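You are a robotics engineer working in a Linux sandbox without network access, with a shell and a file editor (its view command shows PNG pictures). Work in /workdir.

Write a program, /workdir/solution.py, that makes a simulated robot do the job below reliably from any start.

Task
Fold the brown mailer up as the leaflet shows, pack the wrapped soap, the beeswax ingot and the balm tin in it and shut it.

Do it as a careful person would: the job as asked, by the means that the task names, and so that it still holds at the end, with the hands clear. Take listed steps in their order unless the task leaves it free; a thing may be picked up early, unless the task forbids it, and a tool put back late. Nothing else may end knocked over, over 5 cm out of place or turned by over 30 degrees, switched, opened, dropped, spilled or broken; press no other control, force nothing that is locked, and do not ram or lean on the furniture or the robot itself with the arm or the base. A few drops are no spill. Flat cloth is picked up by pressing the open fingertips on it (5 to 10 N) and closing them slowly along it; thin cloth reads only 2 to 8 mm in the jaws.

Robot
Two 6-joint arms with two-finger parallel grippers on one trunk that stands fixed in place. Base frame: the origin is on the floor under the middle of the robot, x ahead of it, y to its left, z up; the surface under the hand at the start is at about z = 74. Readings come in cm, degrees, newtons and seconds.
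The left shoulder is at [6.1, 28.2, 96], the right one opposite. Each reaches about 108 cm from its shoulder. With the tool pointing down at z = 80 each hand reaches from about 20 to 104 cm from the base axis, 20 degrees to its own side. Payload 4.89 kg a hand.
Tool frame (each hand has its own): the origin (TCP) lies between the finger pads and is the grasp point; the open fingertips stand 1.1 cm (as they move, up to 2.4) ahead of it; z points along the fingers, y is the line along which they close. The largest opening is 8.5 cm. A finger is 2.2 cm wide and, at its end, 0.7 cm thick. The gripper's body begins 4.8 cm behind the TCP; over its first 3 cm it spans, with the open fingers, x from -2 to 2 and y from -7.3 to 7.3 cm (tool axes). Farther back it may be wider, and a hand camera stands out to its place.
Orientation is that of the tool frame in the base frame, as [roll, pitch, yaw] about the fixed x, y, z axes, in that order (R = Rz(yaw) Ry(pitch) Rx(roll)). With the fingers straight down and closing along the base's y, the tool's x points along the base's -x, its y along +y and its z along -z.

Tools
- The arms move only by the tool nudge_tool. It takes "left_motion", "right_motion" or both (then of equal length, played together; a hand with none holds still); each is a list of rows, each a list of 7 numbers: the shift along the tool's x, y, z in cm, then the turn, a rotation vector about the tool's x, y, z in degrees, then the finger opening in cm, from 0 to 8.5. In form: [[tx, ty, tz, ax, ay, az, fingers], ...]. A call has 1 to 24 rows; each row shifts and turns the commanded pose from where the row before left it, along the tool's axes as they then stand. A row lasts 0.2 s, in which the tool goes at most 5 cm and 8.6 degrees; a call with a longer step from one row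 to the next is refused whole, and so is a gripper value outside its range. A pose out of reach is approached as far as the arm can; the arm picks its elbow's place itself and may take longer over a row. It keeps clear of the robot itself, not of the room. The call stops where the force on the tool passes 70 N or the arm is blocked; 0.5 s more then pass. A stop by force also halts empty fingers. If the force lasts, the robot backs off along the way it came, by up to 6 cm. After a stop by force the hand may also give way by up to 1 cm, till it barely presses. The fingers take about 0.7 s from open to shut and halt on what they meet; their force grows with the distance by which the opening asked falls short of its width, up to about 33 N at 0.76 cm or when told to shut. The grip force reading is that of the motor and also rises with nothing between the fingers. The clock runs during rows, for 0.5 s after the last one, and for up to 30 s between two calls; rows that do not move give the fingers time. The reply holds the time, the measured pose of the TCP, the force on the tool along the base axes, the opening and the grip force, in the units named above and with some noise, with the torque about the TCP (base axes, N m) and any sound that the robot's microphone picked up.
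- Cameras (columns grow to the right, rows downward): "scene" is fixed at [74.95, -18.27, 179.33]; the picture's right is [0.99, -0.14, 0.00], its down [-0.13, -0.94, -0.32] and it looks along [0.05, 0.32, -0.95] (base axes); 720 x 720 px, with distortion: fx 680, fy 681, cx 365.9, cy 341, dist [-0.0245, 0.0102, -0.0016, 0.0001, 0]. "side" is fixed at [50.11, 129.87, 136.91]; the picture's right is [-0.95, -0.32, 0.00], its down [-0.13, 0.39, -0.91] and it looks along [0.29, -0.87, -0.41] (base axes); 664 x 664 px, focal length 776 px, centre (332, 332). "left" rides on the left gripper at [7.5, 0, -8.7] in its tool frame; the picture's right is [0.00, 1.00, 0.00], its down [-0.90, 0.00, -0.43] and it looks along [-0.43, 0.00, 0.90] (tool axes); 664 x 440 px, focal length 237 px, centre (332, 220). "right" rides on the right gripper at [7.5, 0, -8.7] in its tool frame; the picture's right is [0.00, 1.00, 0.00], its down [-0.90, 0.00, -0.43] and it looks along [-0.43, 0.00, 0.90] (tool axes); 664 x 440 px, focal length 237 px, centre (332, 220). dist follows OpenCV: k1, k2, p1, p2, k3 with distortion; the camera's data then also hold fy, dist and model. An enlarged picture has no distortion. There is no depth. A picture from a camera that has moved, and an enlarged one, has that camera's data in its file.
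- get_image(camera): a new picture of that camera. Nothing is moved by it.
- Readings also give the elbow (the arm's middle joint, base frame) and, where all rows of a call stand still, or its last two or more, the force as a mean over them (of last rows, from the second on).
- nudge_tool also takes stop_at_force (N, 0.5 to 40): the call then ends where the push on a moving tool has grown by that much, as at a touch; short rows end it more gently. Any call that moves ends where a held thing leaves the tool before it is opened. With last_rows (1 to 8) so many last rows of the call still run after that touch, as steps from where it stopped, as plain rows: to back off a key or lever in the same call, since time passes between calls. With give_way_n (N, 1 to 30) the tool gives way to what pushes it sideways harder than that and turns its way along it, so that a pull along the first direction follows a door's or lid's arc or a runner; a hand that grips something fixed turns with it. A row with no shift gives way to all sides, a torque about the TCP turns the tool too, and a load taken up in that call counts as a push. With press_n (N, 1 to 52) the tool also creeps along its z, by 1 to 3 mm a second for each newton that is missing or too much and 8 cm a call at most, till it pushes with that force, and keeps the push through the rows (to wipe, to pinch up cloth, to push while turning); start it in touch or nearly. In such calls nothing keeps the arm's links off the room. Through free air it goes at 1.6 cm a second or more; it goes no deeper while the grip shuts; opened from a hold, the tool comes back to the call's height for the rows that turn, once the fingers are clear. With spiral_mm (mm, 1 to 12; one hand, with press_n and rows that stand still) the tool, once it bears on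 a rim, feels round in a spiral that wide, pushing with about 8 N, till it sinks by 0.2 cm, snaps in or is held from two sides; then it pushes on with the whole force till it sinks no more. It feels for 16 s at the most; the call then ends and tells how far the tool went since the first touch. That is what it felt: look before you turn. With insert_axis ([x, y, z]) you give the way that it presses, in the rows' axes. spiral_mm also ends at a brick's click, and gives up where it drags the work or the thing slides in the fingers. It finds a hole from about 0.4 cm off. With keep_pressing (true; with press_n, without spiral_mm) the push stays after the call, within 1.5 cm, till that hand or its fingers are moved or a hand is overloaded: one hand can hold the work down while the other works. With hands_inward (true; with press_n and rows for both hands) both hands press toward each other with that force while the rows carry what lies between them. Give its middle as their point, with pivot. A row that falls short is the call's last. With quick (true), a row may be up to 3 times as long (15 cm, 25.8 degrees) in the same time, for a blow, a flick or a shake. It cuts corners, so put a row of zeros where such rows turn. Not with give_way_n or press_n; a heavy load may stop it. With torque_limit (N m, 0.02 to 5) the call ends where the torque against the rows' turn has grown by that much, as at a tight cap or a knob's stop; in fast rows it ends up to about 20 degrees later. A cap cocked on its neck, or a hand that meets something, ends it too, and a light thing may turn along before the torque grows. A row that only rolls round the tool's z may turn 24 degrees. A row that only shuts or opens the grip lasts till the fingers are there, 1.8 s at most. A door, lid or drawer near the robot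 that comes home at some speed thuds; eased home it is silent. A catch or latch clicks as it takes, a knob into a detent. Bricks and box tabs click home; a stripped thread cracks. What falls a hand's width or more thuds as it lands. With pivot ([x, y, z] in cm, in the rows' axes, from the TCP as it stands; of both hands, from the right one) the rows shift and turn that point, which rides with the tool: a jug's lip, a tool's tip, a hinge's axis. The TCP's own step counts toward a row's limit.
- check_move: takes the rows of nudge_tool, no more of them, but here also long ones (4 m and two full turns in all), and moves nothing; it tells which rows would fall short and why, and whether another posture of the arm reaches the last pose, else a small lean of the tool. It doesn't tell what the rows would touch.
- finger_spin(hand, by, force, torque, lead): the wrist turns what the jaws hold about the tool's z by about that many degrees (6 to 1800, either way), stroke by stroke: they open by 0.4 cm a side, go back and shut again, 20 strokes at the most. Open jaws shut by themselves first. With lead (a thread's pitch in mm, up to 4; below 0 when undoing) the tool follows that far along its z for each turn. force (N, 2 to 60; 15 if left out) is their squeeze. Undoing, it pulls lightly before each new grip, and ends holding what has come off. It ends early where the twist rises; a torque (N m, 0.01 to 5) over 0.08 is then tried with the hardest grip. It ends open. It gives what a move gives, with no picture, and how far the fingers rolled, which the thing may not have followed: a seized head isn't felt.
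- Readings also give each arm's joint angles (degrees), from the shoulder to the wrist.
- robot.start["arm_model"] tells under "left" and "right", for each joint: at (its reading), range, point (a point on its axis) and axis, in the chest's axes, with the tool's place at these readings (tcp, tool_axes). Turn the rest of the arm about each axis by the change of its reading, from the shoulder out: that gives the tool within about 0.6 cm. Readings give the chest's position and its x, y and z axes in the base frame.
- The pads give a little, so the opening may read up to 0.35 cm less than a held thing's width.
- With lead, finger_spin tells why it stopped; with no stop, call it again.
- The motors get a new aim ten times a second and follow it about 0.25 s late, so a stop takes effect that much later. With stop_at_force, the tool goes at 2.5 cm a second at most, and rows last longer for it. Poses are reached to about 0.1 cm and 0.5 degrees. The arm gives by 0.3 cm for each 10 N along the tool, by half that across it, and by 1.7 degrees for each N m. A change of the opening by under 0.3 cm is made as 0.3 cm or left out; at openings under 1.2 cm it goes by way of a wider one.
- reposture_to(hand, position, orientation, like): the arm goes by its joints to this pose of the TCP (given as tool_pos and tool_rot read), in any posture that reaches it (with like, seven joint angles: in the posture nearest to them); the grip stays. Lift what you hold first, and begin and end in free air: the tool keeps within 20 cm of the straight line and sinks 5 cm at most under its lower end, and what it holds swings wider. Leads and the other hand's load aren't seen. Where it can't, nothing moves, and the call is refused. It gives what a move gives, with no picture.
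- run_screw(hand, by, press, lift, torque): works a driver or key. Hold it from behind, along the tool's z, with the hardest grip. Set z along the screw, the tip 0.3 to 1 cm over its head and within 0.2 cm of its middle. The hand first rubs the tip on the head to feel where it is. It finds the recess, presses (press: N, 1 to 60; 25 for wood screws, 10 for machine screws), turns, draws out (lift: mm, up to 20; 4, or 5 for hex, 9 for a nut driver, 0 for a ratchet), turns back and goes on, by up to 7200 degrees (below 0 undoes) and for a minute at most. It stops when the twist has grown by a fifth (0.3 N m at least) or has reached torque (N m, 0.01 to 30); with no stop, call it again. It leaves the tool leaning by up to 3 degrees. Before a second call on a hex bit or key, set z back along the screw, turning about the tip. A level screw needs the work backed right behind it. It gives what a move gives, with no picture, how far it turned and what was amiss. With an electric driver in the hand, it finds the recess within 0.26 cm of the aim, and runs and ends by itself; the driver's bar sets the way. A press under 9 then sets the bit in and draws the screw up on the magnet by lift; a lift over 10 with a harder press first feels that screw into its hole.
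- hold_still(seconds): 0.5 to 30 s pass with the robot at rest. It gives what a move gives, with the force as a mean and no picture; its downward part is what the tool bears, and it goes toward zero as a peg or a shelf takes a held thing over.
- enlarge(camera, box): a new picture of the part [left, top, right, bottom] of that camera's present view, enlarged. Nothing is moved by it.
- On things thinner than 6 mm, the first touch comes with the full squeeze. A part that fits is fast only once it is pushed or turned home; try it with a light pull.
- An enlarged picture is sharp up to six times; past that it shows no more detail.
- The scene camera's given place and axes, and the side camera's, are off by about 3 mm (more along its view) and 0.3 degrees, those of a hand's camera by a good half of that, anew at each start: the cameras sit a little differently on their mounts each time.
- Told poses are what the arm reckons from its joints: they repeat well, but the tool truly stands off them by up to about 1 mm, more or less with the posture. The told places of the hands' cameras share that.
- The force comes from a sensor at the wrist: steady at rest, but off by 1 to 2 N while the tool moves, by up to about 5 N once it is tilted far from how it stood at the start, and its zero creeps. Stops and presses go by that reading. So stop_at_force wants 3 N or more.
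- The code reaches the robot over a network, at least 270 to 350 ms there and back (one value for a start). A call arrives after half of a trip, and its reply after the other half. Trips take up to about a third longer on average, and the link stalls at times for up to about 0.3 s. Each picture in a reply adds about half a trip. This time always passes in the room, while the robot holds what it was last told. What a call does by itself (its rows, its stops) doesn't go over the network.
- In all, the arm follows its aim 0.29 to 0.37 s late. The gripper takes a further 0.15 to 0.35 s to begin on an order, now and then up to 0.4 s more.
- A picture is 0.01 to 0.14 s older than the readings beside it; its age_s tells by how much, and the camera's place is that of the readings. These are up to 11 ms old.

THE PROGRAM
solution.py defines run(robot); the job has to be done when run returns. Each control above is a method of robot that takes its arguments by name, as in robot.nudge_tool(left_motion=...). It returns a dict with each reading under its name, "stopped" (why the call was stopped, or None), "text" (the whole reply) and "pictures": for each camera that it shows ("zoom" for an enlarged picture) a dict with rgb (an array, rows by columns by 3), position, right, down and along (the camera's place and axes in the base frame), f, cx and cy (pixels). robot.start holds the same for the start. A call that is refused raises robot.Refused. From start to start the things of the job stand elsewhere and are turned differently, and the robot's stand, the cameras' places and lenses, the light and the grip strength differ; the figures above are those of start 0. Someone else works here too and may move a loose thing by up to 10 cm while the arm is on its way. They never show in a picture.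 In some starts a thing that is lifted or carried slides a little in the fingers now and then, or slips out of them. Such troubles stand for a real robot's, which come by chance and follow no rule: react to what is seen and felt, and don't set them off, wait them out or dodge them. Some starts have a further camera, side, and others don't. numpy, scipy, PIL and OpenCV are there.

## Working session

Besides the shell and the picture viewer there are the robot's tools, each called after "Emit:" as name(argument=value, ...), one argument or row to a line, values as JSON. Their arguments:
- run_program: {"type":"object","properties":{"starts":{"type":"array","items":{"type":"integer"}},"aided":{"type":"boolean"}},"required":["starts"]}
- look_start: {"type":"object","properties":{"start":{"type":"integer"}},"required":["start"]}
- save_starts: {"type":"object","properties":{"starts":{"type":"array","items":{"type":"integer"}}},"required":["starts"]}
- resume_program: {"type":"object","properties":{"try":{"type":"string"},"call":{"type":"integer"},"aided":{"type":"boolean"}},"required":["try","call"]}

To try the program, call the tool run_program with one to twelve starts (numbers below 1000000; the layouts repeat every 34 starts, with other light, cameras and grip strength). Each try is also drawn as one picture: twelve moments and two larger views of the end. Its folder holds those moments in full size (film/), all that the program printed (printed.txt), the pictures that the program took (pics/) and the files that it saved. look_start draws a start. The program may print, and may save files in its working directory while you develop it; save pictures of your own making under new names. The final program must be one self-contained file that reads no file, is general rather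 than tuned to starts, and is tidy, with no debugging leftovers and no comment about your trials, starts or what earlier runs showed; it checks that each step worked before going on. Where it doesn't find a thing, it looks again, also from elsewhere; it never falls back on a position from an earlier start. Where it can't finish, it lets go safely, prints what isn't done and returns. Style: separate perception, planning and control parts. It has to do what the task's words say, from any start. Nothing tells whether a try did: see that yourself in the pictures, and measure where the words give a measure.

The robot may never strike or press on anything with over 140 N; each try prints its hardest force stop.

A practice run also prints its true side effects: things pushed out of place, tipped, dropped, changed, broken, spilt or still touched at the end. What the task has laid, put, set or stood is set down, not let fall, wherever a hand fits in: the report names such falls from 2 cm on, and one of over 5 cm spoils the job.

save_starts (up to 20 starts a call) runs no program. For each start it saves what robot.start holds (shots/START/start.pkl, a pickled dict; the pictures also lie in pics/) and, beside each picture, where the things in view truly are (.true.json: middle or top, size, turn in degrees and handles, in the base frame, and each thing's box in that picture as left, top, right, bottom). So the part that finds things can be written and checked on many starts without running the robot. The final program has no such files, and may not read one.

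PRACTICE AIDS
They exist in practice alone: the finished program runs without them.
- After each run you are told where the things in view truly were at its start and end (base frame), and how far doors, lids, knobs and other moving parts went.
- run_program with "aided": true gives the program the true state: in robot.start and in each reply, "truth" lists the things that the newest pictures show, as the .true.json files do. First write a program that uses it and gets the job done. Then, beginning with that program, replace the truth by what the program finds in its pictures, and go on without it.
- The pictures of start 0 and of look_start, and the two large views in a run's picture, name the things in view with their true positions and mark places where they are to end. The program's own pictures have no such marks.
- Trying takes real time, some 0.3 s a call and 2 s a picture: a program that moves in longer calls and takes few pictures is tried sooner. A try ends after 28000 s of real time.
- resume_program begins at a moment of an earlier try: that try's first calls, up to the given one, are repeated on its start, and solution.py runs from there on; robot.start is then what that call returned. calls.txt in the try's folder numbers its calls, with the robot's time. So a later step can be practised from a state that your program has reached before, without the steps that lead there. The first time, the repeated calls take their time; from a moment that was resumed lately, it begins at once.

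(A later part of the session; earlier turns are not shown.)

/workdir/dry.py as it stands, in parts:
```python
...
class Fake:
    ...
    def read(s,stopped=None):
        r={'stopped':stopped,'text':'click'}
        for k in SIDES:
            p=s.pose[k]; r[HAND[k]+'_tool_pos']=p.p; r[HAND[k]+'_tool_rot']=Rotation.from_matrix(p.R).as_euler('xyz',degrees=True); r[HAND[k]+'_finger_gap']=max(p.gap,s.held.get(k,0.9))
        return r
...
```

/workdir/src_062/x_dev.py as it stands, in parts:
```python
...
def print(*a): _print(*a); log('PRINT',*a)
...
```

```bash
cd /workdir; sed -n 1250,1601p solution.py
```

```text
        self.eyes.table = tip_of(self.arms.measured(RIGHT))[2]
        self.arms.move({RIGHT: [shifted(probe, UP * 12)]})

    def settle(self, overhang=(), slack=1.2):
        """Bring the mailer to its station; at each u of `overhang` it has to stand out over the edge as planned.

        Once its lid is on the way down, there is nothing to take it by and it stays where it is.
        """
        eyes, setbacks = self.eyes, 0
        for _ in range(9):
            if eyes.folds.get("lid") or eyes.box.near(self.station, 1.5 * slack, 6) and all(
                    abs(edge_at(eyes.desk, eyes.box, u) + FLOOR_INSET) < slack for u in overhang):
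                return
            if setbacks == 3:
                break
            setbacks += not self.attempt(self.shift_mailer)
            self.inspect()
        raise Failure("the mailer could not be brought to its place")

    def move_in(self):
        self.station = packing_station(self.eyes.desk, self.station)
        self.settle()

    def shift_mailer(self):
        eyes = self.eyes
        locked = [s for s in SIDES if eyes.folds.get(("inner", s)) == 90]
        if locked:
            self.slide(locked[0])
        elif any(eyes.folds.values()):
            self.drag(self.station)
        elif way := cage_way(eyes.box, eyes.board, self.station):
            self.carry_blank(way)
        else:
            self.drag(drawn_nearer(eyes.desk, eyes.box, eyes.board))

    def carry_blank(self, way):
        """Set a finger on the table in each of two opposite corners of the blank, and slide it between them."""
        self.go({s: [caging(s, way, 1.2, 6)] for s in SIDES})
        self.confirm()
        self.go({s: [caging(s, way, 1.2, z) for z in (6, 1.5)] for s in SIDES})
        self.go({s: [caging(s, way, clear, -0.25) for clear in (1.2, 1.2, 0.2, 0.2)] for s in SIDES}, speed=0.7)
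        route = carry_route(self.eyes.box, self.station, self.eyes.board, way)
        self.arms.move({s: [frame.pose(caging(s, way, 0.2, -0.25)) for frame in route] for s in SIDES}, speed=1.0, turn=3)
        self.eyes.box = self.station
        self.go({s: [caging(s, way, 1.0, -0.1), caging(s, way, 1.0, 4), caging(s, way, 4, 14)] for s in SIDES}, speed=2.5)

    def drag(self, goal):
        """Press on the floor and move the hand; the mailer follows it part of the way."""
        self.arms.move({RIGHT: [self.station.pose(standing_by(RIGHT))]})
        self.hold_floor(LEFT, 0, 1, self.eyes.box.R.T @ DOWNWARD, OPEN, 14)
        pressing, self.eyes.box = self.at(LEFT), goal
        self.go({LEFT: [pressing]}, speed=1.0, turn=3)
        self.lift(LEFT, 14)

    def slide(self, s):
        self.pinch_wall(s)
        self.eyes.box = self.station
        self.go({s: [squeezing(holding_wall(s))]}, speed=1.0, turn=3)
        self.free_wall(s)

    # ------------------------------------------------------- folding the tray

    def raise_back(self):
        """Tip the blank's far end up, slip a finger under the flap, and swing the back wall over by its lid."""
        self.go({RIGHT: self.over(RIGHT, seesaw(1.2), 8), LEFT: self.over(LEFT, under_flap(-12, 1.5), 8)})
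        self.go({RIGHT: [seesaw(-1.3)] * 2}, speed=0.4)
        self.go({LEFT: [under_flap(-7.0, 1.5)]}, speed=1.5)
        self.go({RIGHT: [seesaw(1)]}, speed=0.4)
        self.press(RIGHT, standing_at(2, 0.8, CARD, leaning(-90, 15), OPEN), 3, 28)
        self.go({LEFT: [raising_back(a) for a in [*sweep(4, 75, 6), *sweep(69, 25, 7)]]})
        self.press(RIGHT, standing_at(20, 1.1, CARD, leaning(0, 15, -V), 7), 3, 35)
        self.confirm(*wall_outcomes("back"))
        if not self.eyes.folds["back"]:
            raise Failure("the finger did not get under the flap")
        self.go({LEFT: [raising_back(a) for a in sweep(25, 143, 4)]})
        self.arms.wait(self.SET_TIME)
        self.go({LEFT: [raising_back(a) for a in sweep(143, 76, 4)]})
        self.go({LEFT: [shifted(self.at(LEFT), (-14, 2, 0))], RIGHT: [raised(self.at(RIGHT), 8)]})

    def raise_front(self):
        self.hold_floor(LEFT, -4.5, 1, leaning(180, 45), 0, 28)
        finger = partial(raising_front, box_y=self.eyes.box.origin[1])
        self.go({RIGHT: [tip_at((20, -12, 10), leaning(-20, 35)), *(shifted(finger(-14), (0, -2.6, z)) for z in (7, 0))]})
        self.go({RIGHT: [finger(a) for a in sweep(-14, 147, 7)]})
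        self.arms.wait(self.SET_TIME)
        self.go({RIGHT: [finger(a) for a in sweep(147, 75, 7)]})
        self.go({RIGHT: [shifted(finger(75), by) for by in ((2, -3, 3), (12, -3, 12))],
                 LEFT: [raised(self.at(LEFT), 3), tip_at((-20, -2, 12), leaning(180, 30))]})

    def turn_ears(self, s):
        self.hold_floor(-s, -s * 2, 0, leaning(-90, 8), OPEN, 35)
        self.bend_ears(s)
        self.lift(-s, 12)

    def bend_ears(self, s):
        for ear, way in (("front ear", -1), ("back ear", 1)):
            finger, start = partial(turning_ear, s, ear), max(-14, self.eyes.angles[ear, s] - 30)
            self.go({s: [shifted(finger(start), by) for by in ((s * 7, way, 3), (s * 3, way / 2, 0.5), (0, 0, 0))]})
            self.go({s: [finger(a) for a in sweep(start, 150, 10)]})
            self.arms.wait(self.SET_TIME - 1)
            self.go({s: [finger(a) for a in sweep(150, 70, 12)] + [shifted(finger(70), (s * 8, 0, 3))]})

    def build_side(self, s, first):
        if self.eyes.folds.get(("inner", s)):
            raise Failure("the side wall has sprung open")
        self.hold_floor(-s, -s * (3.5 if first else 3.0), 0, diagonal(-s), 7 if first else 6, 45 if first else 40)
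        # Ears that have splayed out over the outer wall would wedge it down.
        if min(self.eyes.angles[ear, s] for ear in ("front ear", "back ear")) < 79:
            self.bend_ears(s)
        self.lift_strip(s)
        self.roll_strip(s, first)
        self.lock_tabs(s, first)

    def lift_strip(self, s):
        """Break the outer wall's crease from under the overhang, so that the strip stays up by itself."""
        finger = partial(lifting, s, edge=edge_at(self.eyes.desk, self.eyes.box, s * 23))
        self.go({s: self.over(s, shifted(finger(-4), (s * 3.5, -0.5, 0)), 6) + [finger(-4)]})
        self.go({s: [finger(a) for a in sweep(-4, 90, 6)]})
        self.go({s: [finger(a) for a in sweep(90, 42, 8)] + [shifted(finger(42), (s * 3, 0, 0))]})
        self.confirm(*strip_outcomes(s))
        if not self.eyes.shows({("outer", s): 42}):
            raise Failure("the side strip has not risen")

    def roll_strip(self, s, first):
        """Roll the strip over the ears. On the first side, the other hand keeps the far ears down meanwhile."""
        self.go({s: [shifted(rolling(s, -60), (s * 2, 0, 0))] + [rolling(s, b) for b in sweep(-60, 63, 5)]})
        self.lift(-s, 10)
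        if first:
            self.go({-s: [tip_at((-s * 16, -4, 12), leaning(180, 30), OPEN), shifted(on_ears(-s, 10, OPEN), (-s * 6, -2, 0)),
                          on_ears(-s, 9, OPEN), on_ears(-s, 7.8, OPEN)]})
        else:
            self.go({-s: [tip_at((-s * 18, -4, 13), leaning(-90, 10), 5)]})
        self.confirm(half_rolled(s, first))
        if first:
            self.go({-s: [on_ears(-s, z, gap) for z, gap in ((6.9, 8.5), (6.6, 7.5), (6.25, 6.5), (5.95, 5.6))]}, speed=0.15)
        self.go({s: [rolling(s, b) for b in sweep(63, 150, 4)]})

    def lock_tabs(self, s, first):
        """Push the rolled wall down till its tabs click into their slots."""
        clicks = self.arms.clicks
        for eased in (6.35, 6.5, 6.65, 6.35):
            # Pressed past upright, the front and back walls would stand in the rolled wall's way.
            self.go({s: [astride(s, 1.8, 2.2, -0.6)] * 3, -s: [on_ears(-s, eased, 5.6) if first else self.at(-s)]})
            width = self.squeeze_wall(s)
            for gap, force in ((width - 0.04, 30), (width + 0.15, 55)):
                self.go({s: [astride(s, 1.5, gap)] * 3})
                self.go({s: [astride(s, 1.0 - force / self.STIFFNESS, gap)] * 2}, speed=0.3)
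            self.go({s: [astride(s, 1.6, gap)]})
            if self.arms.clicks > clicks:
                break
        other = self.at(-s)
        self.go({s: [astride(s, 1.6, 4)] * 2 + [shifted(astride(s, 9, 4), (0, -3, 0)), tip_at((s * 20, -6, 14), leaning(-90, 10), 4)],
                 -s: [other] * 2 + [shifted(other, (0, 0, 2)), shifted(other, (-s * 8, 0, 4))]})

    def squeeze_wall(self, s):
        """Squeeze the inner wall onto the outer one, rocking it while its tabs catch on the floor. Gives its width."""
        self.go({s: [squeezing(astride(s, 1.8, 0.9))] * 4})
        for _ in range(4):
            if self.arms.gap(s) > 1.1:
                self.go({s: [squeezing(astride(s, 1.8, 0.9, tilt=t)) for t in (4, 8, 10, 10, 5, 0, -4, -6, -3, 0)]})
        if not 0.5 < self.arms.gap(s) <= 1.1:
            raise Failure("the side wall does not close up")
        return self.arms.gap(s)

    # ---------------------------------------------------------------- packing

    def pack(self, good, aside):
        """Fetch a good till it is seen lying in the tray: by a side wall if `aside`, else in the middle."""
        eyes, likely, last, tried = self.eyes, self.eyes.board.origin, None, []
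        for attempt in range(12):
            others = self.seek(good, likely)
            spot = others.pop(good)
            if is_stowed(good, spot, eyes.box, aside and attempt < 6):
                u = eyes.box.to_local(spot.origin)[0]
                s = LEFT if u < 0 else RIGHT
                self.vacant[s] = u - s * (good.width + good.top) / 2
                self.go({RIGHT: [standing_by(RIGHT)]})
                return
            if last and not spot.near(last, 1, 5, good.period):
                tried.clear()
            last = spot
            side = max(SIDES, key=lambda s: abs(self.vacant[s])) if aside else 0
            if self.attempt(partial(self.fetch, good, spot, others, side, tried)):
                likely = tip_of(self.arms.commanded[RIGHT])
            else:
                self.inspect()
                self.settle()
                likely = (spot.origin + eyes.box.to_world((20, 0, 0))) / 2
        raise Failure(f"the {good.name} does not come to lie in the tray")

    def seek(self, good, likely):
        """Look for a good at the likely point first, then in the tray, on the board and around the board.

        Gives the frames of all the goods that are seen along with it.
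        """
        eyes = self.eyes
        for point in (likely, eyes.box.origin, *(eyes.board.origin + (x, y, 0) for x, y in ((0, 0), (-14, 6), (14, 6), (0, -14)))):
            boxed = over_floor(eyes.box, point)
            past_wing = [packing(23, -3, 14, OPEN)] if boxed != (tip_of(self.at(RIGHT))[0] < 12) else []
            self.go({RIGHT: [raised(self.at(RIGHT), 13), *past_wing, overlooking(eyes.box, point)]})
            for look in (partial(eyes.view, "right"), partial(eyes.close_up, point)):
                goods = eyes.find_goods(look(), *((eyes.box.origin, 9, 0.5) if boxed else (point, 20, 0.4)))
                if good in goods:
                    return goods
        raise Failure(f"the {good.name} is not to be seen")

    def fetch(self, good, spot, others, side, tried):
        """Take a good into the tray or, if it is hemmed in, only move it to a better place."""
        arms, box, obstacles = self.arms, self.eyes.box, self.eyes.obstacles(others)
        ways = ranked_grips(good, spot, box, obstacles, tried)
        u, v, _ = box.to_local(spot.origin)
        boxed = over_floor(box, spot.origin)
        if boxed and room(ways[0].pose, obstacles) < 0:
            self.push_aside(good, np.sign(u), u, v)
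            return
        grip = next((grip for grip in ways if arms.reaches(RIGHT, [grasping(spot, grip.pose.R, 13, OPEN), grip.pose])), None)
        if grip is None:
            raise Failure(f"the {good.name} is out of reach")
        tried.append(grip.kind)
        self.pick(good, spot, grip)
        if grip.width > good.width:
            over = grasping(spot, grip.pose.R, 0, grip.width)
            self.carry([box.local_pose(shifted(squeezing(over), way_out(good, spot, box, obstacles) + UP * 4))])
            self.set_down()
        else:
            places = [box.to_local(other.origin)[:2] for other in others.values()]
            self.stow(good, side, () if boxed else way_round((u, v), places))

    def pick(self, good, spot, grip):
        """Feel down astride a good, see that it is still there, and lift it."""
        arms, eyes, (_, R, opening) = self.arms, self.eyes, grip.pose
        arms.move({RIGHT: [grasping(spot, R, z, opening) for z in (12, 5)]})
        seen = eyes.find_goods(eyes.view("right"), spot.origin, 9, 0.5).get(good)
        if not seen or not seen.near(spot, 1.5, 10, good.period):
            raise Failure(f"the {good.name} is no longer where it was seen")
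        if good is not TIN:
            R = rot(UP, wrap(seen.yaw - spot.yaw, 180)) @ R
        arms.move({RIGHT: [grasping(seen, R, 4.5, opening)]})
        arms.move({RIGHT: [grasping(seen, R, -1.2, opening)]}, speed=0.3, stop_at_force=4)
        ground = lowest(arms.commanded[RIGHT]) - seen.origin[2]
        still = eyes.fit_good(good, eyes.view("right"), place_of(seen), 0.5)
        if ground > 1.2 or not still or not still.near(seen, 1.0, 10, good.period):
            raise Failure(f"the fingers did not get around the {good.name}")
        hold = partial(grasping, seen, R, gap=grip.width)
        arms.move({RIGHT: [hold(ground + 0.3)._replace(gap=opening)] + [squeezing(hold(ground + 0.3))] * 2})
        self.load = grip.width
        self.carry([eyes.box.local_pose(squeezing(hold(ground + 3.9)))], speed=1.5)

    def holds_load(self):
        return self.load is not None and abs(self.arms.gap(RIGHT) - self.load) < 0.45

    def carry(self, path, speed=3, **options):
        if self.holds_load():
            self.go({RIGHT: path}, speed=speed, **options)
        if not self.holds_load():
            raise Failure("the good is not in the fingers")

    def stow(self, good, side, route):
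        """Carry the load along the route and over the wall, and leave it by that side of the tray or in its middle."""
        u = side * 2.2 if side else np.clip(np.mean([*self.vacant.values()]), -2.2, 2.2)
        v, hand = 1.4 if good is TIN else 0.3, partial(carrying, good.width)
        if route:
            self.carry([hand(*point, 5) for point in route])
            self.carry([hand(19, 0, 9), hand(u, v, 9)])
            self.confirm()
        self.carry([hand(u, v, min(7.5, lowest(self.at(RIGHT))))])
        if self.set_down() < 1.4 and side:
            self.push_aside(good, side, u, v)

    def set_down(self):
        """Lower the load till it bears on something, and let it go. Gives the height at which it did."""
        for _ in range(2):
            if (height := lowest(self.at(RIGHT))) > 1.4:
                self.go({RIGHT: [shifted(self.at(RIGHT), -UP * (height + 0.6))]}, speed=0.3, stop_at_force=4)
        pose = self.at(RIGHT)
        if self.holds_load() and lowest(pose) > 4.5:
            raise Failure("the load is caught on something")
        loose, self.load = shifted(pose, UP * 0.05, min(self.load + 0.5, OPEN)), None
        self.go({RIGHT: [loose] * 2 + [shifted(loose, UP * 2.7)]}, speed=1.5)
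        return lowest(pose)

    def push_aside(self, good, s, u, v):
        """The hand has no room beside a wall, so a good that lies at (u, v) is pushed there with a fingertip."""
        start, end, v = u - s * (good.width / 2 + 1.6), s * (6.8 - good.width), v + 0.9
        self.go({RIGHT: [packing(start, v, max(3.4, lowest(self.at(RIGHT))))] * 4 + [packing(start, v, 3.4)]}, speed=1.5)
        if not self.go({RIGHT: [packing(start, v, 0.7)]}, speed=0.4, stop_at_force=6):
            self.go({RIGHT: [packing(end, v, 0.7)] * 2}, speed=0.4)
        self.go({RIGHT: [shifted(self.at(RIGHT), by) for by in ((-s * 0.6, 0, 0.2), (-s, 0, 2.4))]}, speed=1.5)

    # ---------------------------------------------------------------- closing

    def fold_wing(self, s):
        self.hold_wall(-s)
        hand = partial(folding_wing, s)
        self.go({s: [shifted(hand(0), (s * 9, -4, 1)), shifted(hand(-20), (s * 7, 0, 0)), hand(-20)]})
        self.go({s: [hand(a) for a in [*sweep(-20, 45, 7), *sweep(51, 152, 6)]]})
        self.arms.wait(self.SET_TIME)
        self.go({s: [hand(a) for a in sweep(152, 76, 7)] + [shifted(hand(76), (s * 7, 0, 2))]})
        self.free_wall(-s)

    def fold_flap(self):
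        self.hold_wall(RIGHT)
        start = self.eyes.angles["flap"]
        self.go({LEFT: [shifted(self.at(LEFT), (0, 8, 12)), shifted(folding_flap(start, 3, 7), (-5, 0, 0)),
                        folding_flap(start, 3, 6), folding_flap(start, 3)] + [folding_flap(start)] * 3})
        if self.arms.gap(LEFT) < 0.12:
            raise Failure("the flap is not in the fingers")
        self.go({LEFT: [folding_flap(a) for a in sweep(start, 95, 5)]})
        self.arms.wait(self.SET_TIME)
        self.go({LEFT: [folding_flap(a) for a in sweep(95, 55, 5)] + [folding_flap(55, 3)] * 3 + [folding_flap(55, 3, 7)]})
        self.free_wall(RIGHT)

    def shut(self):
        """Tuck the flap in, then push the lid home."""
        stop = backstop()
        self.go({RIGHT: [shifted(stop, by) for by in ((15, -6, 6), (12, 1, 4), (4, 1, 0), (0, 1, 0), (0, 0, 0))]})
        self.confirm()
        if (lid := self.eyes.angles["lid"]) < TUCKED:
            self.tuck_flap()
        else:
            self.go({LEFT: self.over(LEFT, shutting(lid, 2), 16)})
        self.go({LEFT: [shutting(69)]}, speed=0.4)
        self.go({LEFT: [shutting(a) for a in sweep(69, 97, 3)]}, speed=0.25, stop_at_force=12)
        self.arms.wait(self.SET_TIME)
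        self.go({LEFT: [shifted(self.at(LEFT), UP * 2), shifted(shutting(90, 10), (-18, 0, 0))],
                 RIGHT: [shifted(self.at(RIGHT), by) for by in ((1, 1.5, 0), (14, 0, 10))]})

    def tuck_flap(self):
        """Lead the flap down inside the front wall."""
        start = self.eyes.angles["lid"], self.eyes.angles["flap"]
        self.go({LEFT: [shifted(tucking(*start, 5), (-4, -3, 0)), tucking(*start, 3), tucking(*start, 0.3)]})
        self.go({LEFT: [tucking(*angles) for angles in tuck_course(*start)]})
        self.confirm(LID_OUTCOMES[1])
        if self.eyes.angles["lid"] < TUCKED:
            self.go({LEFT: [tucking(*angles) for angles in reversed(tuck_course(33, 55))] + [tucking(33, 55, 5)]})
            raise Failure("the flap has not gone in")


def run(robot):
    job = Job(robot)
    steps = job.steps()
    for index, (_, step) in enumerate(steps):
        try:
            step()
        except (Failure, robot.Refused) as trouble:
            print(f"Giving up: {trouble}. Not done:", "; ".join(what for what, _ in steps[index:]))
            try:
                job.let_go()
            except (Failure, robot.Refused) as further:
                print("The hands could not be drawn clear:", further)
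            return
    print("The mailer is folded, packed and shut.")
```

```bash
cd /workdir; python3 - <<'E'
import ast,re
src=open('solution.py').read()
t=ast.parse(src)
names=set()
for n in ast.walk(t):
    if isinstance(n,(ast.FunctionDef,ast.ClassDef)): names.add(n.name)
    if isinstance(n,(ast.Import,ast.ImportFrom)):
        for a in n.names: names.add(a.asname or a.name)
for n in t.body:
    if isinstance(n,ast.Assign):
        for x in ast.walk(n.targets[0]):
            if isinstance(x,ast.Name): names.add(x.id)
print([n for n in names if len(re.findall(r'\b'+n+r'\b',src))<2])
print(max(map(len,src.splitlines())), sum(len(l)>130 for l in src.splitlines()), sum(len(l)>120 for l in src.splitlines()))
print(re.findall(r'truth|open\(|pickle|debug',src))
E
cp solution.py final_063.py
```

```text
['run']
134 4 24
[]
```

Emit:
run_program(
  starts=[300,301,302,303,304,305,306,307,308,309,310,311],
)

```text
start 300: the program ran to its end; ended at 839 s after 348 calls; force stops 0; side effects: none; picture: runs/063_start300/film.png
truly, at the start (base frame, cm): brown mailer middle [77.4, 27.0, 74.1], turned -70.0 degrees; wrapped soap middle [72.3, -7.4, 75.8], turned 97.0 degrees; brown mailer inside top [77.8, 27.2, 74.3], turned -70.0 degrees; beeswax ingot middle [80.4, -6.5, 75.7], turned 97.0 degrees; balm tin middle [88.6, -5.5, 75.7], turned 97.0 degrees; brown mailer left front ear middle [63.9, 35.8, 74.1], turned to -0.0 degrees (shut 90.0, open 0.0); brown mailer front wall middle [68.2, 23.7, 74.1], turned to 0.0 degrees (shut 90.0, open 0.0); order board middle [80.4, -6.5, 74.4], turned 97.0 degrees; brown mailer left outer wall middle [72.7, 39.9, 74.1], turned to 0.0 degrees (shut 90.0, open 0.0); brown mailer left wall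 top middle [71.4, 43.4, 74.1], turned to 0.0 degrees (shut 90.0, open 0.0); brown mailer right front ear middle [72.8, 11.6, 74.1], turned to -0.0 degrees (shut 90.0, open 0.0); brown mailer left inner wall middle [70.1, 46.9, 74.1], turned to 0.0 degrees (shut 90.0, open 0.0); brown mailer right inner wall middle [84.7, 7.2, 74.1], turned to 0.0 degrees (shut 90.0, open 0.0); brown mailer right wall top middle [83.5, 10.6, 74.1], turned to 0.0 degrees (shut 90.0, open 0.0); brown mailer right outer wall middle [82.2, 14.1, 74.1], turned to 0.0 degrees (shut 90.0, open 0.0); brown mailer left back ear middle [82.0, 42.5, 74.1], turned to 0.0 degrees (shut 90.0, open 0.0)
truly, at the end (base frame, cm): brown mailer middle [69.5, 24.2, 74.1], turned -91.0 degrees; wrapped soap middle [70.0, 30.2, 75.2], turned 0.0 degrees; brown mailer inside top [69.9, 24.1, 74.3], turned -91.0 degrees; beeswax ingot middle [69.7, 17.7, 75.1], turned -3.0 degrees; balm tin middle [71.0, 23.5, 75.1], turned 97.0 degrees; brown mailer left wall top middle [69.7, 34.2, 80.9], turned to 91.9 degrees (shut 90.0, open 0.0); brown mailer right wall top middle [69.3, 14.1, 80.9], turned to 91.5 degrees (shut 90.0, open 0.0); brown mailer left front ear middle [66.2, 34.2, 77.5], turned to 89.6 degrees (shut 90.0, open 0.0); brown mailer right front ear middle [65.8, 14.2, 77.5], turned to 89.6 degrees (shut 90.0, open 0.0); brown mailer left outer wall middle [69.7, 34.5, 77.6], turned to 89.6 degrees (shut 90.0, open 0.0); brown mailer right outer wall middle [69.3, 13.8, 77.6], turned to 89.6 degrees (shut 90.0, open 0.0); brown mailer left inner wall middle [69.7, 33.8, 77.6], turned to 87.5 degrees (shut 90.0, open 0.0); brown mailer left lid wing middle [69.7, 33.4, 78.2], turned to 89.4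 degrees (shut 90.0, open 0.0); brown mailer right inner wall middle [69.3, 14.5, 77.6], turned to 87.9 degrees (shut 90.0, open 0.0); brown mailer right lid wing middle [69.4, 14.9, 78.2], turned to 89.5 degrees (shut 90.0, open 0.0); brown mailer right back ear middle [72.8, 14.1, 77.4], turned to 89.6 degrees (shut 90.0, open 0.0)
truly, parts that move: brown mailer left front ear turns from 90 (shut) to 0 (open) degrees: -0 at the start, -7.7 to 155.5 on the way, 89.6 at the end; brown mailer front wall turns from 90 (shut) to 0 (open) degrees: 0 at the start, -1.6 to 138.7 on the way, 89.3 at the end; brown mailer left outer wall turns from 90 (shut) to 0 (open) degrees: 0 at the start, 0 to 90.5 on the way, 89.6 at the end; brown mailer left wall top turns from 90 (shut) to 0 (open) degrees: 0 at the start, 0 to 98.9 on the way, 91.9 at the end; brown mailer right front ear turns from 90 (shut) to 0 (open) degrees: -0 at the start, -7.7 to 144.6 on the way, 89.6 at the end; brown mailer left inner wall turns from 90 (shut) to 0 (open) degrees: 0 at the start, 0 to 105.6 on the way, 87.5 at the end; brown mailer right inner wall turns from 90 (shut) to 0 (open) degrees: 0 at the start, 0 to 109.4 on the way, 87.9 at the end; brown mailer right wall top turns from 90 (shut) to 0 (open) degrees: 0 at the start, -0.7 to 98.2 on the way, 91.5 at the end
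The mailer is folded, packed and shut.

start 301: the program ran to its end; ended at 824 s after 346 calls; force stops 0; side effects: none; picture: runs/063_start301/film.png
truly, at the start (base frame, cm): brown mailer middle [75.8, 39.5, 74.1], turned -141.0 degrees; wrapped soap middle [89.3, -0.4, 75.8], turned -98.0 degrees; brown mailer inside top [76.0, 39.1, 74.3], turned -141.0 degrees; beeswax ingot middle [81.2, 0.7, 75.7], turned -98.0 degrees; balm tin middle [73.1, 1.9, 75.7], turned -98.0 degrees; brown mailer right front ear middle [59.7, 38.8, 74.1], turned to -0.0 degrees (shut 90.0, open 0.0); brown mailer right inner wall middle [59.4, 26.0, 74.1], turned to 0.0 degrees (shut 90.0, open 0.0); brown mailer right wall top middle [62.2, 28.4, 74.1], turned to 0.0 degrees (shut 90.0, open 0.0); brown mailer right outer wall middle [65.1, 30.7, 74.1], turned to 0.0 degrees (shut 90.0, open 0.0); brown mailer front wall middle [69.6, 47.0, 74.1], turned to 0.0 degrees (shut 90.0, open 0.0); brown mailer right back ear middle [71.9, 23.8, 74.1], turned to 0.0 degrees (shut 90.0, open 0.0); order board middle [81.2, 0.7, 74.4], turned -98.0 degrees; brown mailer back wall middle [82.0, 31.9, 74.1], turned to -0.0 degrees (shut 90.0, open 0.0); brown mailer right lid wing middle [79.1, 16.9, 74.1], turned to 0.0 degrees (shut 90.0, open 0.0); brown mailer left front ear middle [79.6, 55.1, 74.1], turned to -0.0 degrees (shut 90.0, open 0.0)
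truly, at the end (base frame, cm): brown mailer middle [69.6, 24.5, 74.1], turned -92.0 degrees; wrapped soap middle [70.1, 30.5, 75.2], turned 180.0 degrees; brown mailer inside top [70.0, 24.5, 74.3], turned -92.0 degrees; beeswax ingot middle [69.7, 18.2, 75.1], turned 175.0 degrees; balm tin middle [71.1, 23.9, 75.1], turned -100.0 degrees; brown mailer left front ear middle [66.4, 34.6, 77.5], turned to 89.6 degrees (shut 90.0, open 0.0); brown mailer left wall top middle [69.9, 34.5, 80.9], turned to 91.3 degrees (shut 90.0, open 0.0); brown mailer right wall top middle [69.2, 14.5, 81.0], turned to 88.2 degrees (shut 90.0, open 0.0); brown mailer right front ear middle [65.7, 14.6, 77.5], turned to 89.6 degrees (shut 90.0, open 0.0); brown mailer left outer wall middle [69.9, 34.9, 77.6], turned to 89.6 degrees (shut 90.0, open 0.0); brown mailer right outer wall middle [69.2, 14.2, 77.6], turned to 89.6 degrees (shut 90.0, open 0.0); brown mailer left inner wall middle [69.9, 34.2, 77.6], turned to 88.1 degrees (shut 90.0, open 0.0); brown mailer left lid wing middle [69.9, 33.7, 78.2], turned to 89.7 degrees (shut 90.0, open 0.0); brown mailer right inner wall middle [69.2, 14.9, 77.6], turned to 91.2 degrees (shut 90.0, open 0.0); brown mailer right lid wing middle [69.3, 15.3, 78.2], turned to 89.1 degrees (shut 90.0, open 0.0); brown mailer left back ear middle [73.4, 34.4, 77.4], turned to 89.6 degrees (shut 90.0, open 0.0)
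truly, parts that move: brown mailer right front ear turns from 90 (shut) to 0 (open) degrees: -0 at the start, -8.1 to 143.3 on the way, 89.6 at the end; brown mailer right inner wall turns from 90 (shut) to 0 (open) degrees: 0 at the start, 0 to 107.7 on the way, 91.2 at the end; brown mailer right wall top turns from 90 (shut) to 0 (open) degrees: 0 at the start, -0.6 to 92.2 on the way, 88.2 at the end; brown mailer right outer wall turns from 90 (shut) to 0 (open) degrees: 0 at the start, 0 to 94.7 on the way, 89.6 at the end; brown mailer front wall turns from 90 (shut) to 0 (open) degrees: 0 at the start, -1.9 to 138.9 on the way, 89.3 at the end; brown mailer right back ear turns from 90 (shut) to 0 (open) degrees: 0 at the start, -6.8 to 139.1 on the way, 89.6 at the end; brown mailer back wall turns from 90 (shut) to 0 (open) degrees: -0 at the start, -1.4 to 139.1 on the way, 91 at the end; brown mailer right lid wing turns from 90 (shut) to 0 (open) degrees: 0 at the start, 0 to 150.1 on the way, 89.1 at the end
The mailer is folded, packed and shut.

start 302: the program ran to its end; ended at 874 s after 376 calls; force stops 0; side effects: none; picture: runs/063_start302/film.png
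truly, at the start (base frame, cm): brown mailer middle [77.8, 24.2, 74.1], turned -77.0 degrees; wrapped soap middle [83.4, -10.7, 75.8], turned 15.0 degrees; brown mailer inside top [78.2, 24.3, 74.3], turned -77.0 degrees; beeswax ingot middle [85.5, -18.7, 75.7], turned 15.0 degrees; balm tin middle [87.6, -26.6, 75.7], turned 15.0 degrees; brown mailer left front ear middle [65.5, 34.6, 74.1], turned to -0.0 degrees (shut 90.0, open 0.0); brown mailer front wall middle [68.3, 22.0, 74.1], turned to 0.0 degrees (shut 90.0, open 0.0); brown mailer left outer wall middle [74.7, 37.6, 74.1], turned to 0.0 degrees (shut 90.0, open 0.0); brown mailer left wall top middle [73.8, 41.3, 74.1], turned to 0.0 degrees (shut 90.0, open 0.0); brown mailer left inner wall middle [73.0, 44.8, 74.1], turned to 0.0 degrees (shut 90.0, open 0.0); brown mailer right front ear middle [71.3, 9.5, 74.1], turned to -0.0 degrees (shut 90.0, open 0.0); brown mailer left back ear middle [84.3, 38.9, 74.1], turned to 0.0 degrees (shut 90.0, open 0.0); brown mailer back wall middle [87.4, 26.4, 74.1], turned to 0.0 degrees (shut 90.0, open 0.0); brown mailer right outer wall middle [80.9, 10.8, 74.1], turned to 0.0 degrees (shut 90.0, open 0.0)
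truly, at the end (base frame, cm): brown mailer middle [69.8, 22.4, 74.1], turned -92.0 degrees; wrapped soap middle [70.4, 28.2, 75.2], turned -1.0 degrees; brown mailer inside top [70.2, 22.3, 74.3], turned -92.0 degrees; beeswax ingot middle [70.1, 15.8, 75.1], turned -2.0 degrees; balm tin middle [71.4, 21.6, 75.1], turned 13.0 degrees; brown mailer left front ear middle [66.6, 32.5, 77.5], turned to 89.6 degrees (shut 90.0, open 0.0); brown mailer left wall top middle [70.1, 32.4, 80.9], turned to 91.2 degrees (shut 90.0, open 0.0); brown mailer right wall top middle [69.5, 12.3, 80.9], turned to 92.1 degrees (shut 90.0, open 0.0); brown mailer right front ear middle [66.0, 12.5, 77.5], turned to 89.6 degrees (shut 90.0, open 0.0); brown mailer left outer wall middle [70.1, 32.7, 77.6], turned to 89.6 degrees (shut 90.0, open 0.0); brown mailer right outer wall middle [69.5, 12.0, 77.6], turned to 89.6 degrees (shut 90.0, open 0.0); brown mailer left inner wall middle [70.1, 32.0, 77.6], turned to 88.2 degrees (shut 90.0, open 0.0); brown mailer left lid wing middle [70.2, 31.6, 78.2], turned to 89.1 degrees (shut 90.0, open 0.0); brown mailer right inner wall middle [69.5, 12.7, 77.6], turned to 87.2 degrees (shut 90.0, open 0.0); brown mailer right lid wing middle [69.6, 13.1, 78.2], turned to 89.1 degrees (shut 90.0, open 0.0); brown mailer right back ear middle [73.0, 12.2, 77.4], turned to 89.6 degrees (shut 90.0, open 0.0)
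truly, parts that move: brown mailer left front ear turns from 90 (shut) to 0 (open) degrees: -0 at the start, -6.6 to 152.7 on the way, 89.6 at the end; brown mailer front wall turns from 90 (shut) to 0 (open) degrees: 0 at the start, -2 to 138.1 on the way, 89.4 at the end; brown mailer left outer wall turns from 90 (shut) to 0 (open) degrees: 0 at the start, 0 to 90.4 on the way, 89.6 at the end; brown mailer left wall top turns from 90 (shut) to 0 (open) degrees: 0 at the start, 0 to 99.1 on the way, 91.2 at the end; brown mailer left inner wall turns from 90 (shut) to 0 (open) degrees: 0 at the start, 0 to 106.6 on the way, 88.2 at the end; brown mailer right front ear turns from 90 (shut) to 0 (open) degrees: -0 at the start, -6.6 to 143.1 on the way, 89.6 at the end; brown mailer left back ear turns from 90 (shut) to 0 (open) degrees: 0 at the start, -1.1 to 156.6 on the way, 89.6 at the end; brown mailer back wall turns from 90 (shut) to 0 (open) degrees: 0 at the start, -0.6 to 138.8 on the way, 91 at the end
Setback: the good is not in the fingers
The mailer is folded, packed and shut.

start 303: the program ran to its end; ended at 828 s after 346 calls; force stops 0; side effects: none; picture: runs/063_start303/film.png
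truly, at the start (base frame, cm): brown mailer middle [71.8, 25.0, 74.1], turned -67.0 degrees; wrapped soap middle [73.1, -25.2, 75.8], turned 178.0 degrees; brown mailer inside top [72.2, 25.1, 74.3], turned -67.0 degrees; beeswax ingot middle [73.4, -17.0, 75.7], turned 178.0 degrees; balm tin middle [73.6, -8.8, 75.7], turned 178.0 degrees; brown mailer left outer wall middle [66.4, 37.6, 74.1], turned to 0.0 degrees (shut 90.0, open 0.0); brown mailer left wall top middle [64.9, 41.1, 74.1], turned to 0.0 degrees (shut 90.0, open 0.0); brown mailer left front ear middle [57.8, 33.0, 74.1], turned to -0.0 degrees (shut 90.0, open 0.0); brown mailer left inner wall middle [63.5, 44.4, 74.1], turned to 0.0 degrees (shut 90.0, open 0.0); brown mailer left back ear middle [75.6, 40.6, 74.1], turned to 0.0 degrees (shut 90.0, open 0.0); brown mailer front wall middle [62.8, 21.1, 74.1], turned to 0.0 degrees (shut 90.0, open 0.0); brown mailer back wall middle [80.8, 28.9, 74.1], turned to -0.0 degrees (shut 90.0, open 0.0); brown mailer left lid wing middle [85.1, 43.5, 74.1], turned to 0.0 degrees (shut 90.0, open 0.0); brown mailer lid middle [89.7, 32.7, 74.1], turned to -0.0 degrees (shut 90.0, open 0.0); order board middle [73.4, -17.0, 74.4], turned 178.0 degrees; brown mailer right front ear middle [68.0, 9.3, 74.1], turned to -0.0 degrees (shut 90.0, open 0.0)
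truly, at the end (base frame, cm): brown mailer middle [69.5, 22.8, 74.1], turned -91.0 degrees; wrapped soap middle [69.9, 28.6, 75.2], turned 180.0 degrees; brown mailer inside top [69.9, 22.8, 74.3], turned -91.0 degrees; beeswax ingot middle [69.6, 16.4, 75.1], turned 177.0 degrees; balm tin middle [71.1, 22.1, 75.1], turned 178.0 degrees; brown mailer left wall top middle [69.6, 32.8, 80.9], turned to 92.3 degrees (shut 90.0, open 0.0); brown mailer left front ear middle [66.1, 32.9, 77.5], turned to 89.6 degrees (shut 90.0, open 0.0); brown mailer right wall top middle [69.5, 12.8, 81.0], turned to 88.4 degrees (shut 90.0, open 0.0); brown mailer right front ear middle [65.9, 12.8, 77.5], turned to 89.6 degrees (shut 90.0, open 0.0); brown mailer left outer wall middle [69.6, 33.2, 77.6], turned to 89.6 degrees (shut 90.0, open 0.0); brown mailer right outer wall middle [69.5, 12.5, 77.6], turned to 89.6 degrees (shut 90.0, open 0.0); brown mailer left inner wall middle [69.6, 32.5, 77.6], turned to 87.1 degrees (shut 90.0, open 0.0); brown mailer left lid wing middle [69.7, 32.1, 78.2], turned to 89.1 degrees (shut 90.0, open 0.0); brown mailer right inner wall middle [69.5, 13.2, 77.6], turned to 91.0 degrees (shut 90.0, open 0.0); brown mailer right lid wing middle [69.5, 13.6, 78.2], turned to 89.1 degrees (shut 90.0, open 0.0); brown mailer left back ear middle [73.1, 32.8, 77.4], turned to 89.6 degrees (shut 90.0, open 0.0)
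truly, parts that move: brown mailer left outer wall turns from 90 (shut) to 0 (open) degrees: 0 at the start, 0 to 90.4 on the way, 89.6 at the end; brown mailer left wall top turns from 90 (shut) to 0 (open) degrees: 0 at the start, 0 to 99.3 on the way, 92.3 at the end; brown mailer left front ear turns from 90 (shut) to 0 (open) degrees: -0 at the start, -8.7 to 154.9 on the way, 89.6 at the end; brown mailer left inner wall turns from 90 (shut) to 0 (open) degrees: 0 at the start, 0 to 109.3 on the way, 87.1 at the end; brown mailer left back ear turns from 90 (shut) to 0 (open) degrees: 0 at the start, -1.2 to 155.3 on the way, 89.6 at the end; brown mailer front wall turns from 90 (shut) to 0 (open) degrees: 0 at the start, -2.3 to 139.2 on the way, 89.3 at the end; brown mailer back wall turns from 90 (shut) to 0 (open) degrees: -0 at the start, -1.5 to 139.6 on the way, 91 at the end; brown mailer left lid wing turns from 90 (shut) to 0 (open) degrees: 0 at the start, -0.2 to 150.4 on the way, 89.1 at the end
The mailer is folded, packed and shut.

start 304: the program ran to its end; ended at 841 s after 345 calls; force stops 0; side effects: none; picture: runs/063_start304/film.png
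truly, at the start (base frame, cm): brown mailer middle [72.3, 21.4, 74.1], turned -74.0 degrees; wrapped soap middle [88.9, -21.8, 75.8], turned -93.0 degrees; brown mailer inside top [72.6, 21.5, 74.3], turned -74.0 degrees; beeswax ingot middle [80.8, -21.5, 75.7], turned -93.0 degrees; balm tin middle [72.6, -21.1, 75.7], turned -93.0 degrees; brown mailer left front ear middle [59.4, 31.1, 74.1], turned to -0.0 degrees (shut 90.0, open 0.0); brown mailer front wall middle [62.9, 18.7, 74.1], turned to 0.0 degrees (shut 90.0, open 0.0); brown mailer left outer wall middle [68.5, 34.6, 74.1], turned to 0.0 degrees (shut 90.0, open 0.0); brown mailer left wall top middle [67.5, 38.2, 74.1], turned to 0.0 degrees (shut 90.0, open 0.0); brown mailer left inner wall middle [66.4, 41.7, 74.1], turned to 0.0 degrees (shut 90.0, open 0.0); brown mailer right front ear middle [66.5, 6.3, 74.1], turned to -0.0 degrees (shut 90.0, open 0.0); brown mailer left back ear middle [78.0, 36.4, 74.1], turned to 0.0 degrees (shut 90.0, open 0.0); brown mailer back wall middle [81.7, 24.1, 74.1], turned to -0.0 degrees (shut 90.0, open 0.0); brown mailer right outer wall middle [76.0, 8.1, 74.1], turned to 0.0 degrees (shut 90.0, open 0.0); order board middle [80.8, -21.5, 74.4], turned -93.0 degrees; brown mailer right wall top middle [77.1, 4.5, 74.1], turned to 0.0 degrees (shut 90.0, open 0.0)
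truly, at the end (base frame, cm): brown mailer middle [69.5, 22.1, 74.1], turned -91.0 degrees; wrapped soap middle [69.8, 27.9, 75.2], turned -180.0 degrees; brown mailer inside top [69.9, 22.1, 74.3], turned -91.0 degrees; beeswax ingot middle [69.7, 15.4, 75.1], turned 178.0 degrees; balm tin middle [70.7, 21.2, 75.1], turned -97.0 degrees; brown mailer right wall top middle [69.3, 12.1, 80.9], turned to 92.1 degrees (shut 90.0, open 0.0); brown mailer left wall top middle [69.6, 32.1, 80.9], turned to 92.2 degrees (shut 90.0, open 0.0); brown mailer right front ear middle [65.8, 12.2, 77.5], turned to 89.6 degrees (shut 90.0, open 0.0); brown mailer left front ear middle [66.1, 32.2, 77.5], turned to 89.6 degrees (shut 90.0, open 0.0); brown mailer right outer wall middle [69.3, 11.8, 77.6], turned to 89.6 degrees (shut 90.0, open 0.0); brown mailer left outer wall middle [69.6, 32.5, 77.6], turned to 89.6 degrees (shut 90.0, open 0.0); brown mailer right inner wall middle [69.3, 12.5, 77.6], turned to 87.2 degrees (shut 90.0, open 0.0); brown mailer right lid wing middle [69.4, 12.9, 78.2], turned to 89.1 degrees (shut 90.0, open 0.0); brown mailer left inner wall middle [69.6, 31.8, 77.6], turned to 87.2 degrees (shut 90.0, open 0.0); brown mailer left lid wing middle [69.7, 31.4, 78.2], turned to 89.1 degrees (shut 90.0, open 0.0); brown mailer right back ear middle [72.8, 12.1, 77.4], turned to 89.6 degrees (shut 90.0, open 0.0)
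truly, parts that move: brown mailer left front ear turns from 90 (shut) to 0 (open) degrees: -0 at the start, -5.9 to 157.9 on the way, 89.6 at the end; brown mailer front wall turns from 90 (shut) to 0 (open) degrees: 0 at the start, -1.7 to 137.8 on the way, 89.3 at the end; brown mailer left outer wall turns from 90 (shut) to 0 (open) degrees: 0 at the start, 0 to 90.4 on the way, 89.6 at the end; brown mailer left wall top turns from 90 (shut) to 0 (open) degrees: 0 at the start, 0 to 98.9 on the way, 92.2 at the end; brown mailer left inner wall turns from 90 (shut) to 0 (open) degrees: 0 at the start, 0 to 109.3 on the way, 87.2 at the end; brown mailer right front ear turns from 90 (shut) to 0 (open) degrees: -0 at the start, -5.9 to 144.6 on the way, 89.6 at the end; brown mailer left back ear turns from 90 (shut) to 0 (open) degrees: 0 at the start, -1.2 to 154.8 on the way, 89.6 at the end; brown mailer back wall turns from 90 (shut) to 0 (open) degrees: -0 at the start, -1.1 to 139.2 on the way, 91 at the end
The mailer is folded, packed and shut.

start 305: the program ran to its end; ended at 832 s after 347 calls; force stops 0; side effects: none; picture: runs/063_start305/film.png
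truly, at the start (base frame, cm): brown mailer middle [73.3, 28.8, 74.1], turned -97.0 degrees; wrapped soap middle [89.6, -13.8, 75.8], turned -15.0 degrees; brown mailer inside top [73.7, 28.8, 74.3], turned -97.0 degrees; beeswax ingot middle [87.5, -21.7, 75.7], turned -15.0 degrees; balm tin middle [85.5, -29.7, 75.7], turned -15.0 degrees; brown mailer right front ear middle [62.2, 17.2, 74.1], turned to -0.0 degrees (shut 90.0, open 0.0); brown mailer front wall middle [63.6, 30.0, 74.1], turned to 0.0 degrees (shut 90.0, open 0.0); order board middle [87.5, -21.7, 74.4], turned -15.0 degrees; brown mailer right outer wall middle [71.7, 15.2, 74.1], turned to 0.0 degrees (shut 90.0, open 0.0); brown mailer right wall top middle [71.3, 11.5, 74.1], turned to 0.0 degrees (shut 90.0, open 0.0); brown mailer left front ear middle [65.2, 42.8, 74.1], turned to -0.0 degrees (shut 90.0, open 0.0); brown mailer right inner wall middle [70.8, 7.8, 74.1], turned to 0.0 degrees (shut 90.0, open 0.0); brown mailer left outer wall middle [74.9, 42.5, 74.1], turned to 0.0 degrees (shut 90.0, open 0.0); brown mailer right back ear middle [81.4, 14.9, 74.1], turned to 0.0 degrees (shut 90.0, open 0.0); brown mailer back wall middle [83.0, 27.7, 74.1], turned to -0.0 degrees (shut 90.0, open 0.0); brown mailer left wall top middle [75.3, 46.2, 74.1], turned to 0.0 degrees (shut 90.0, open 0.0)
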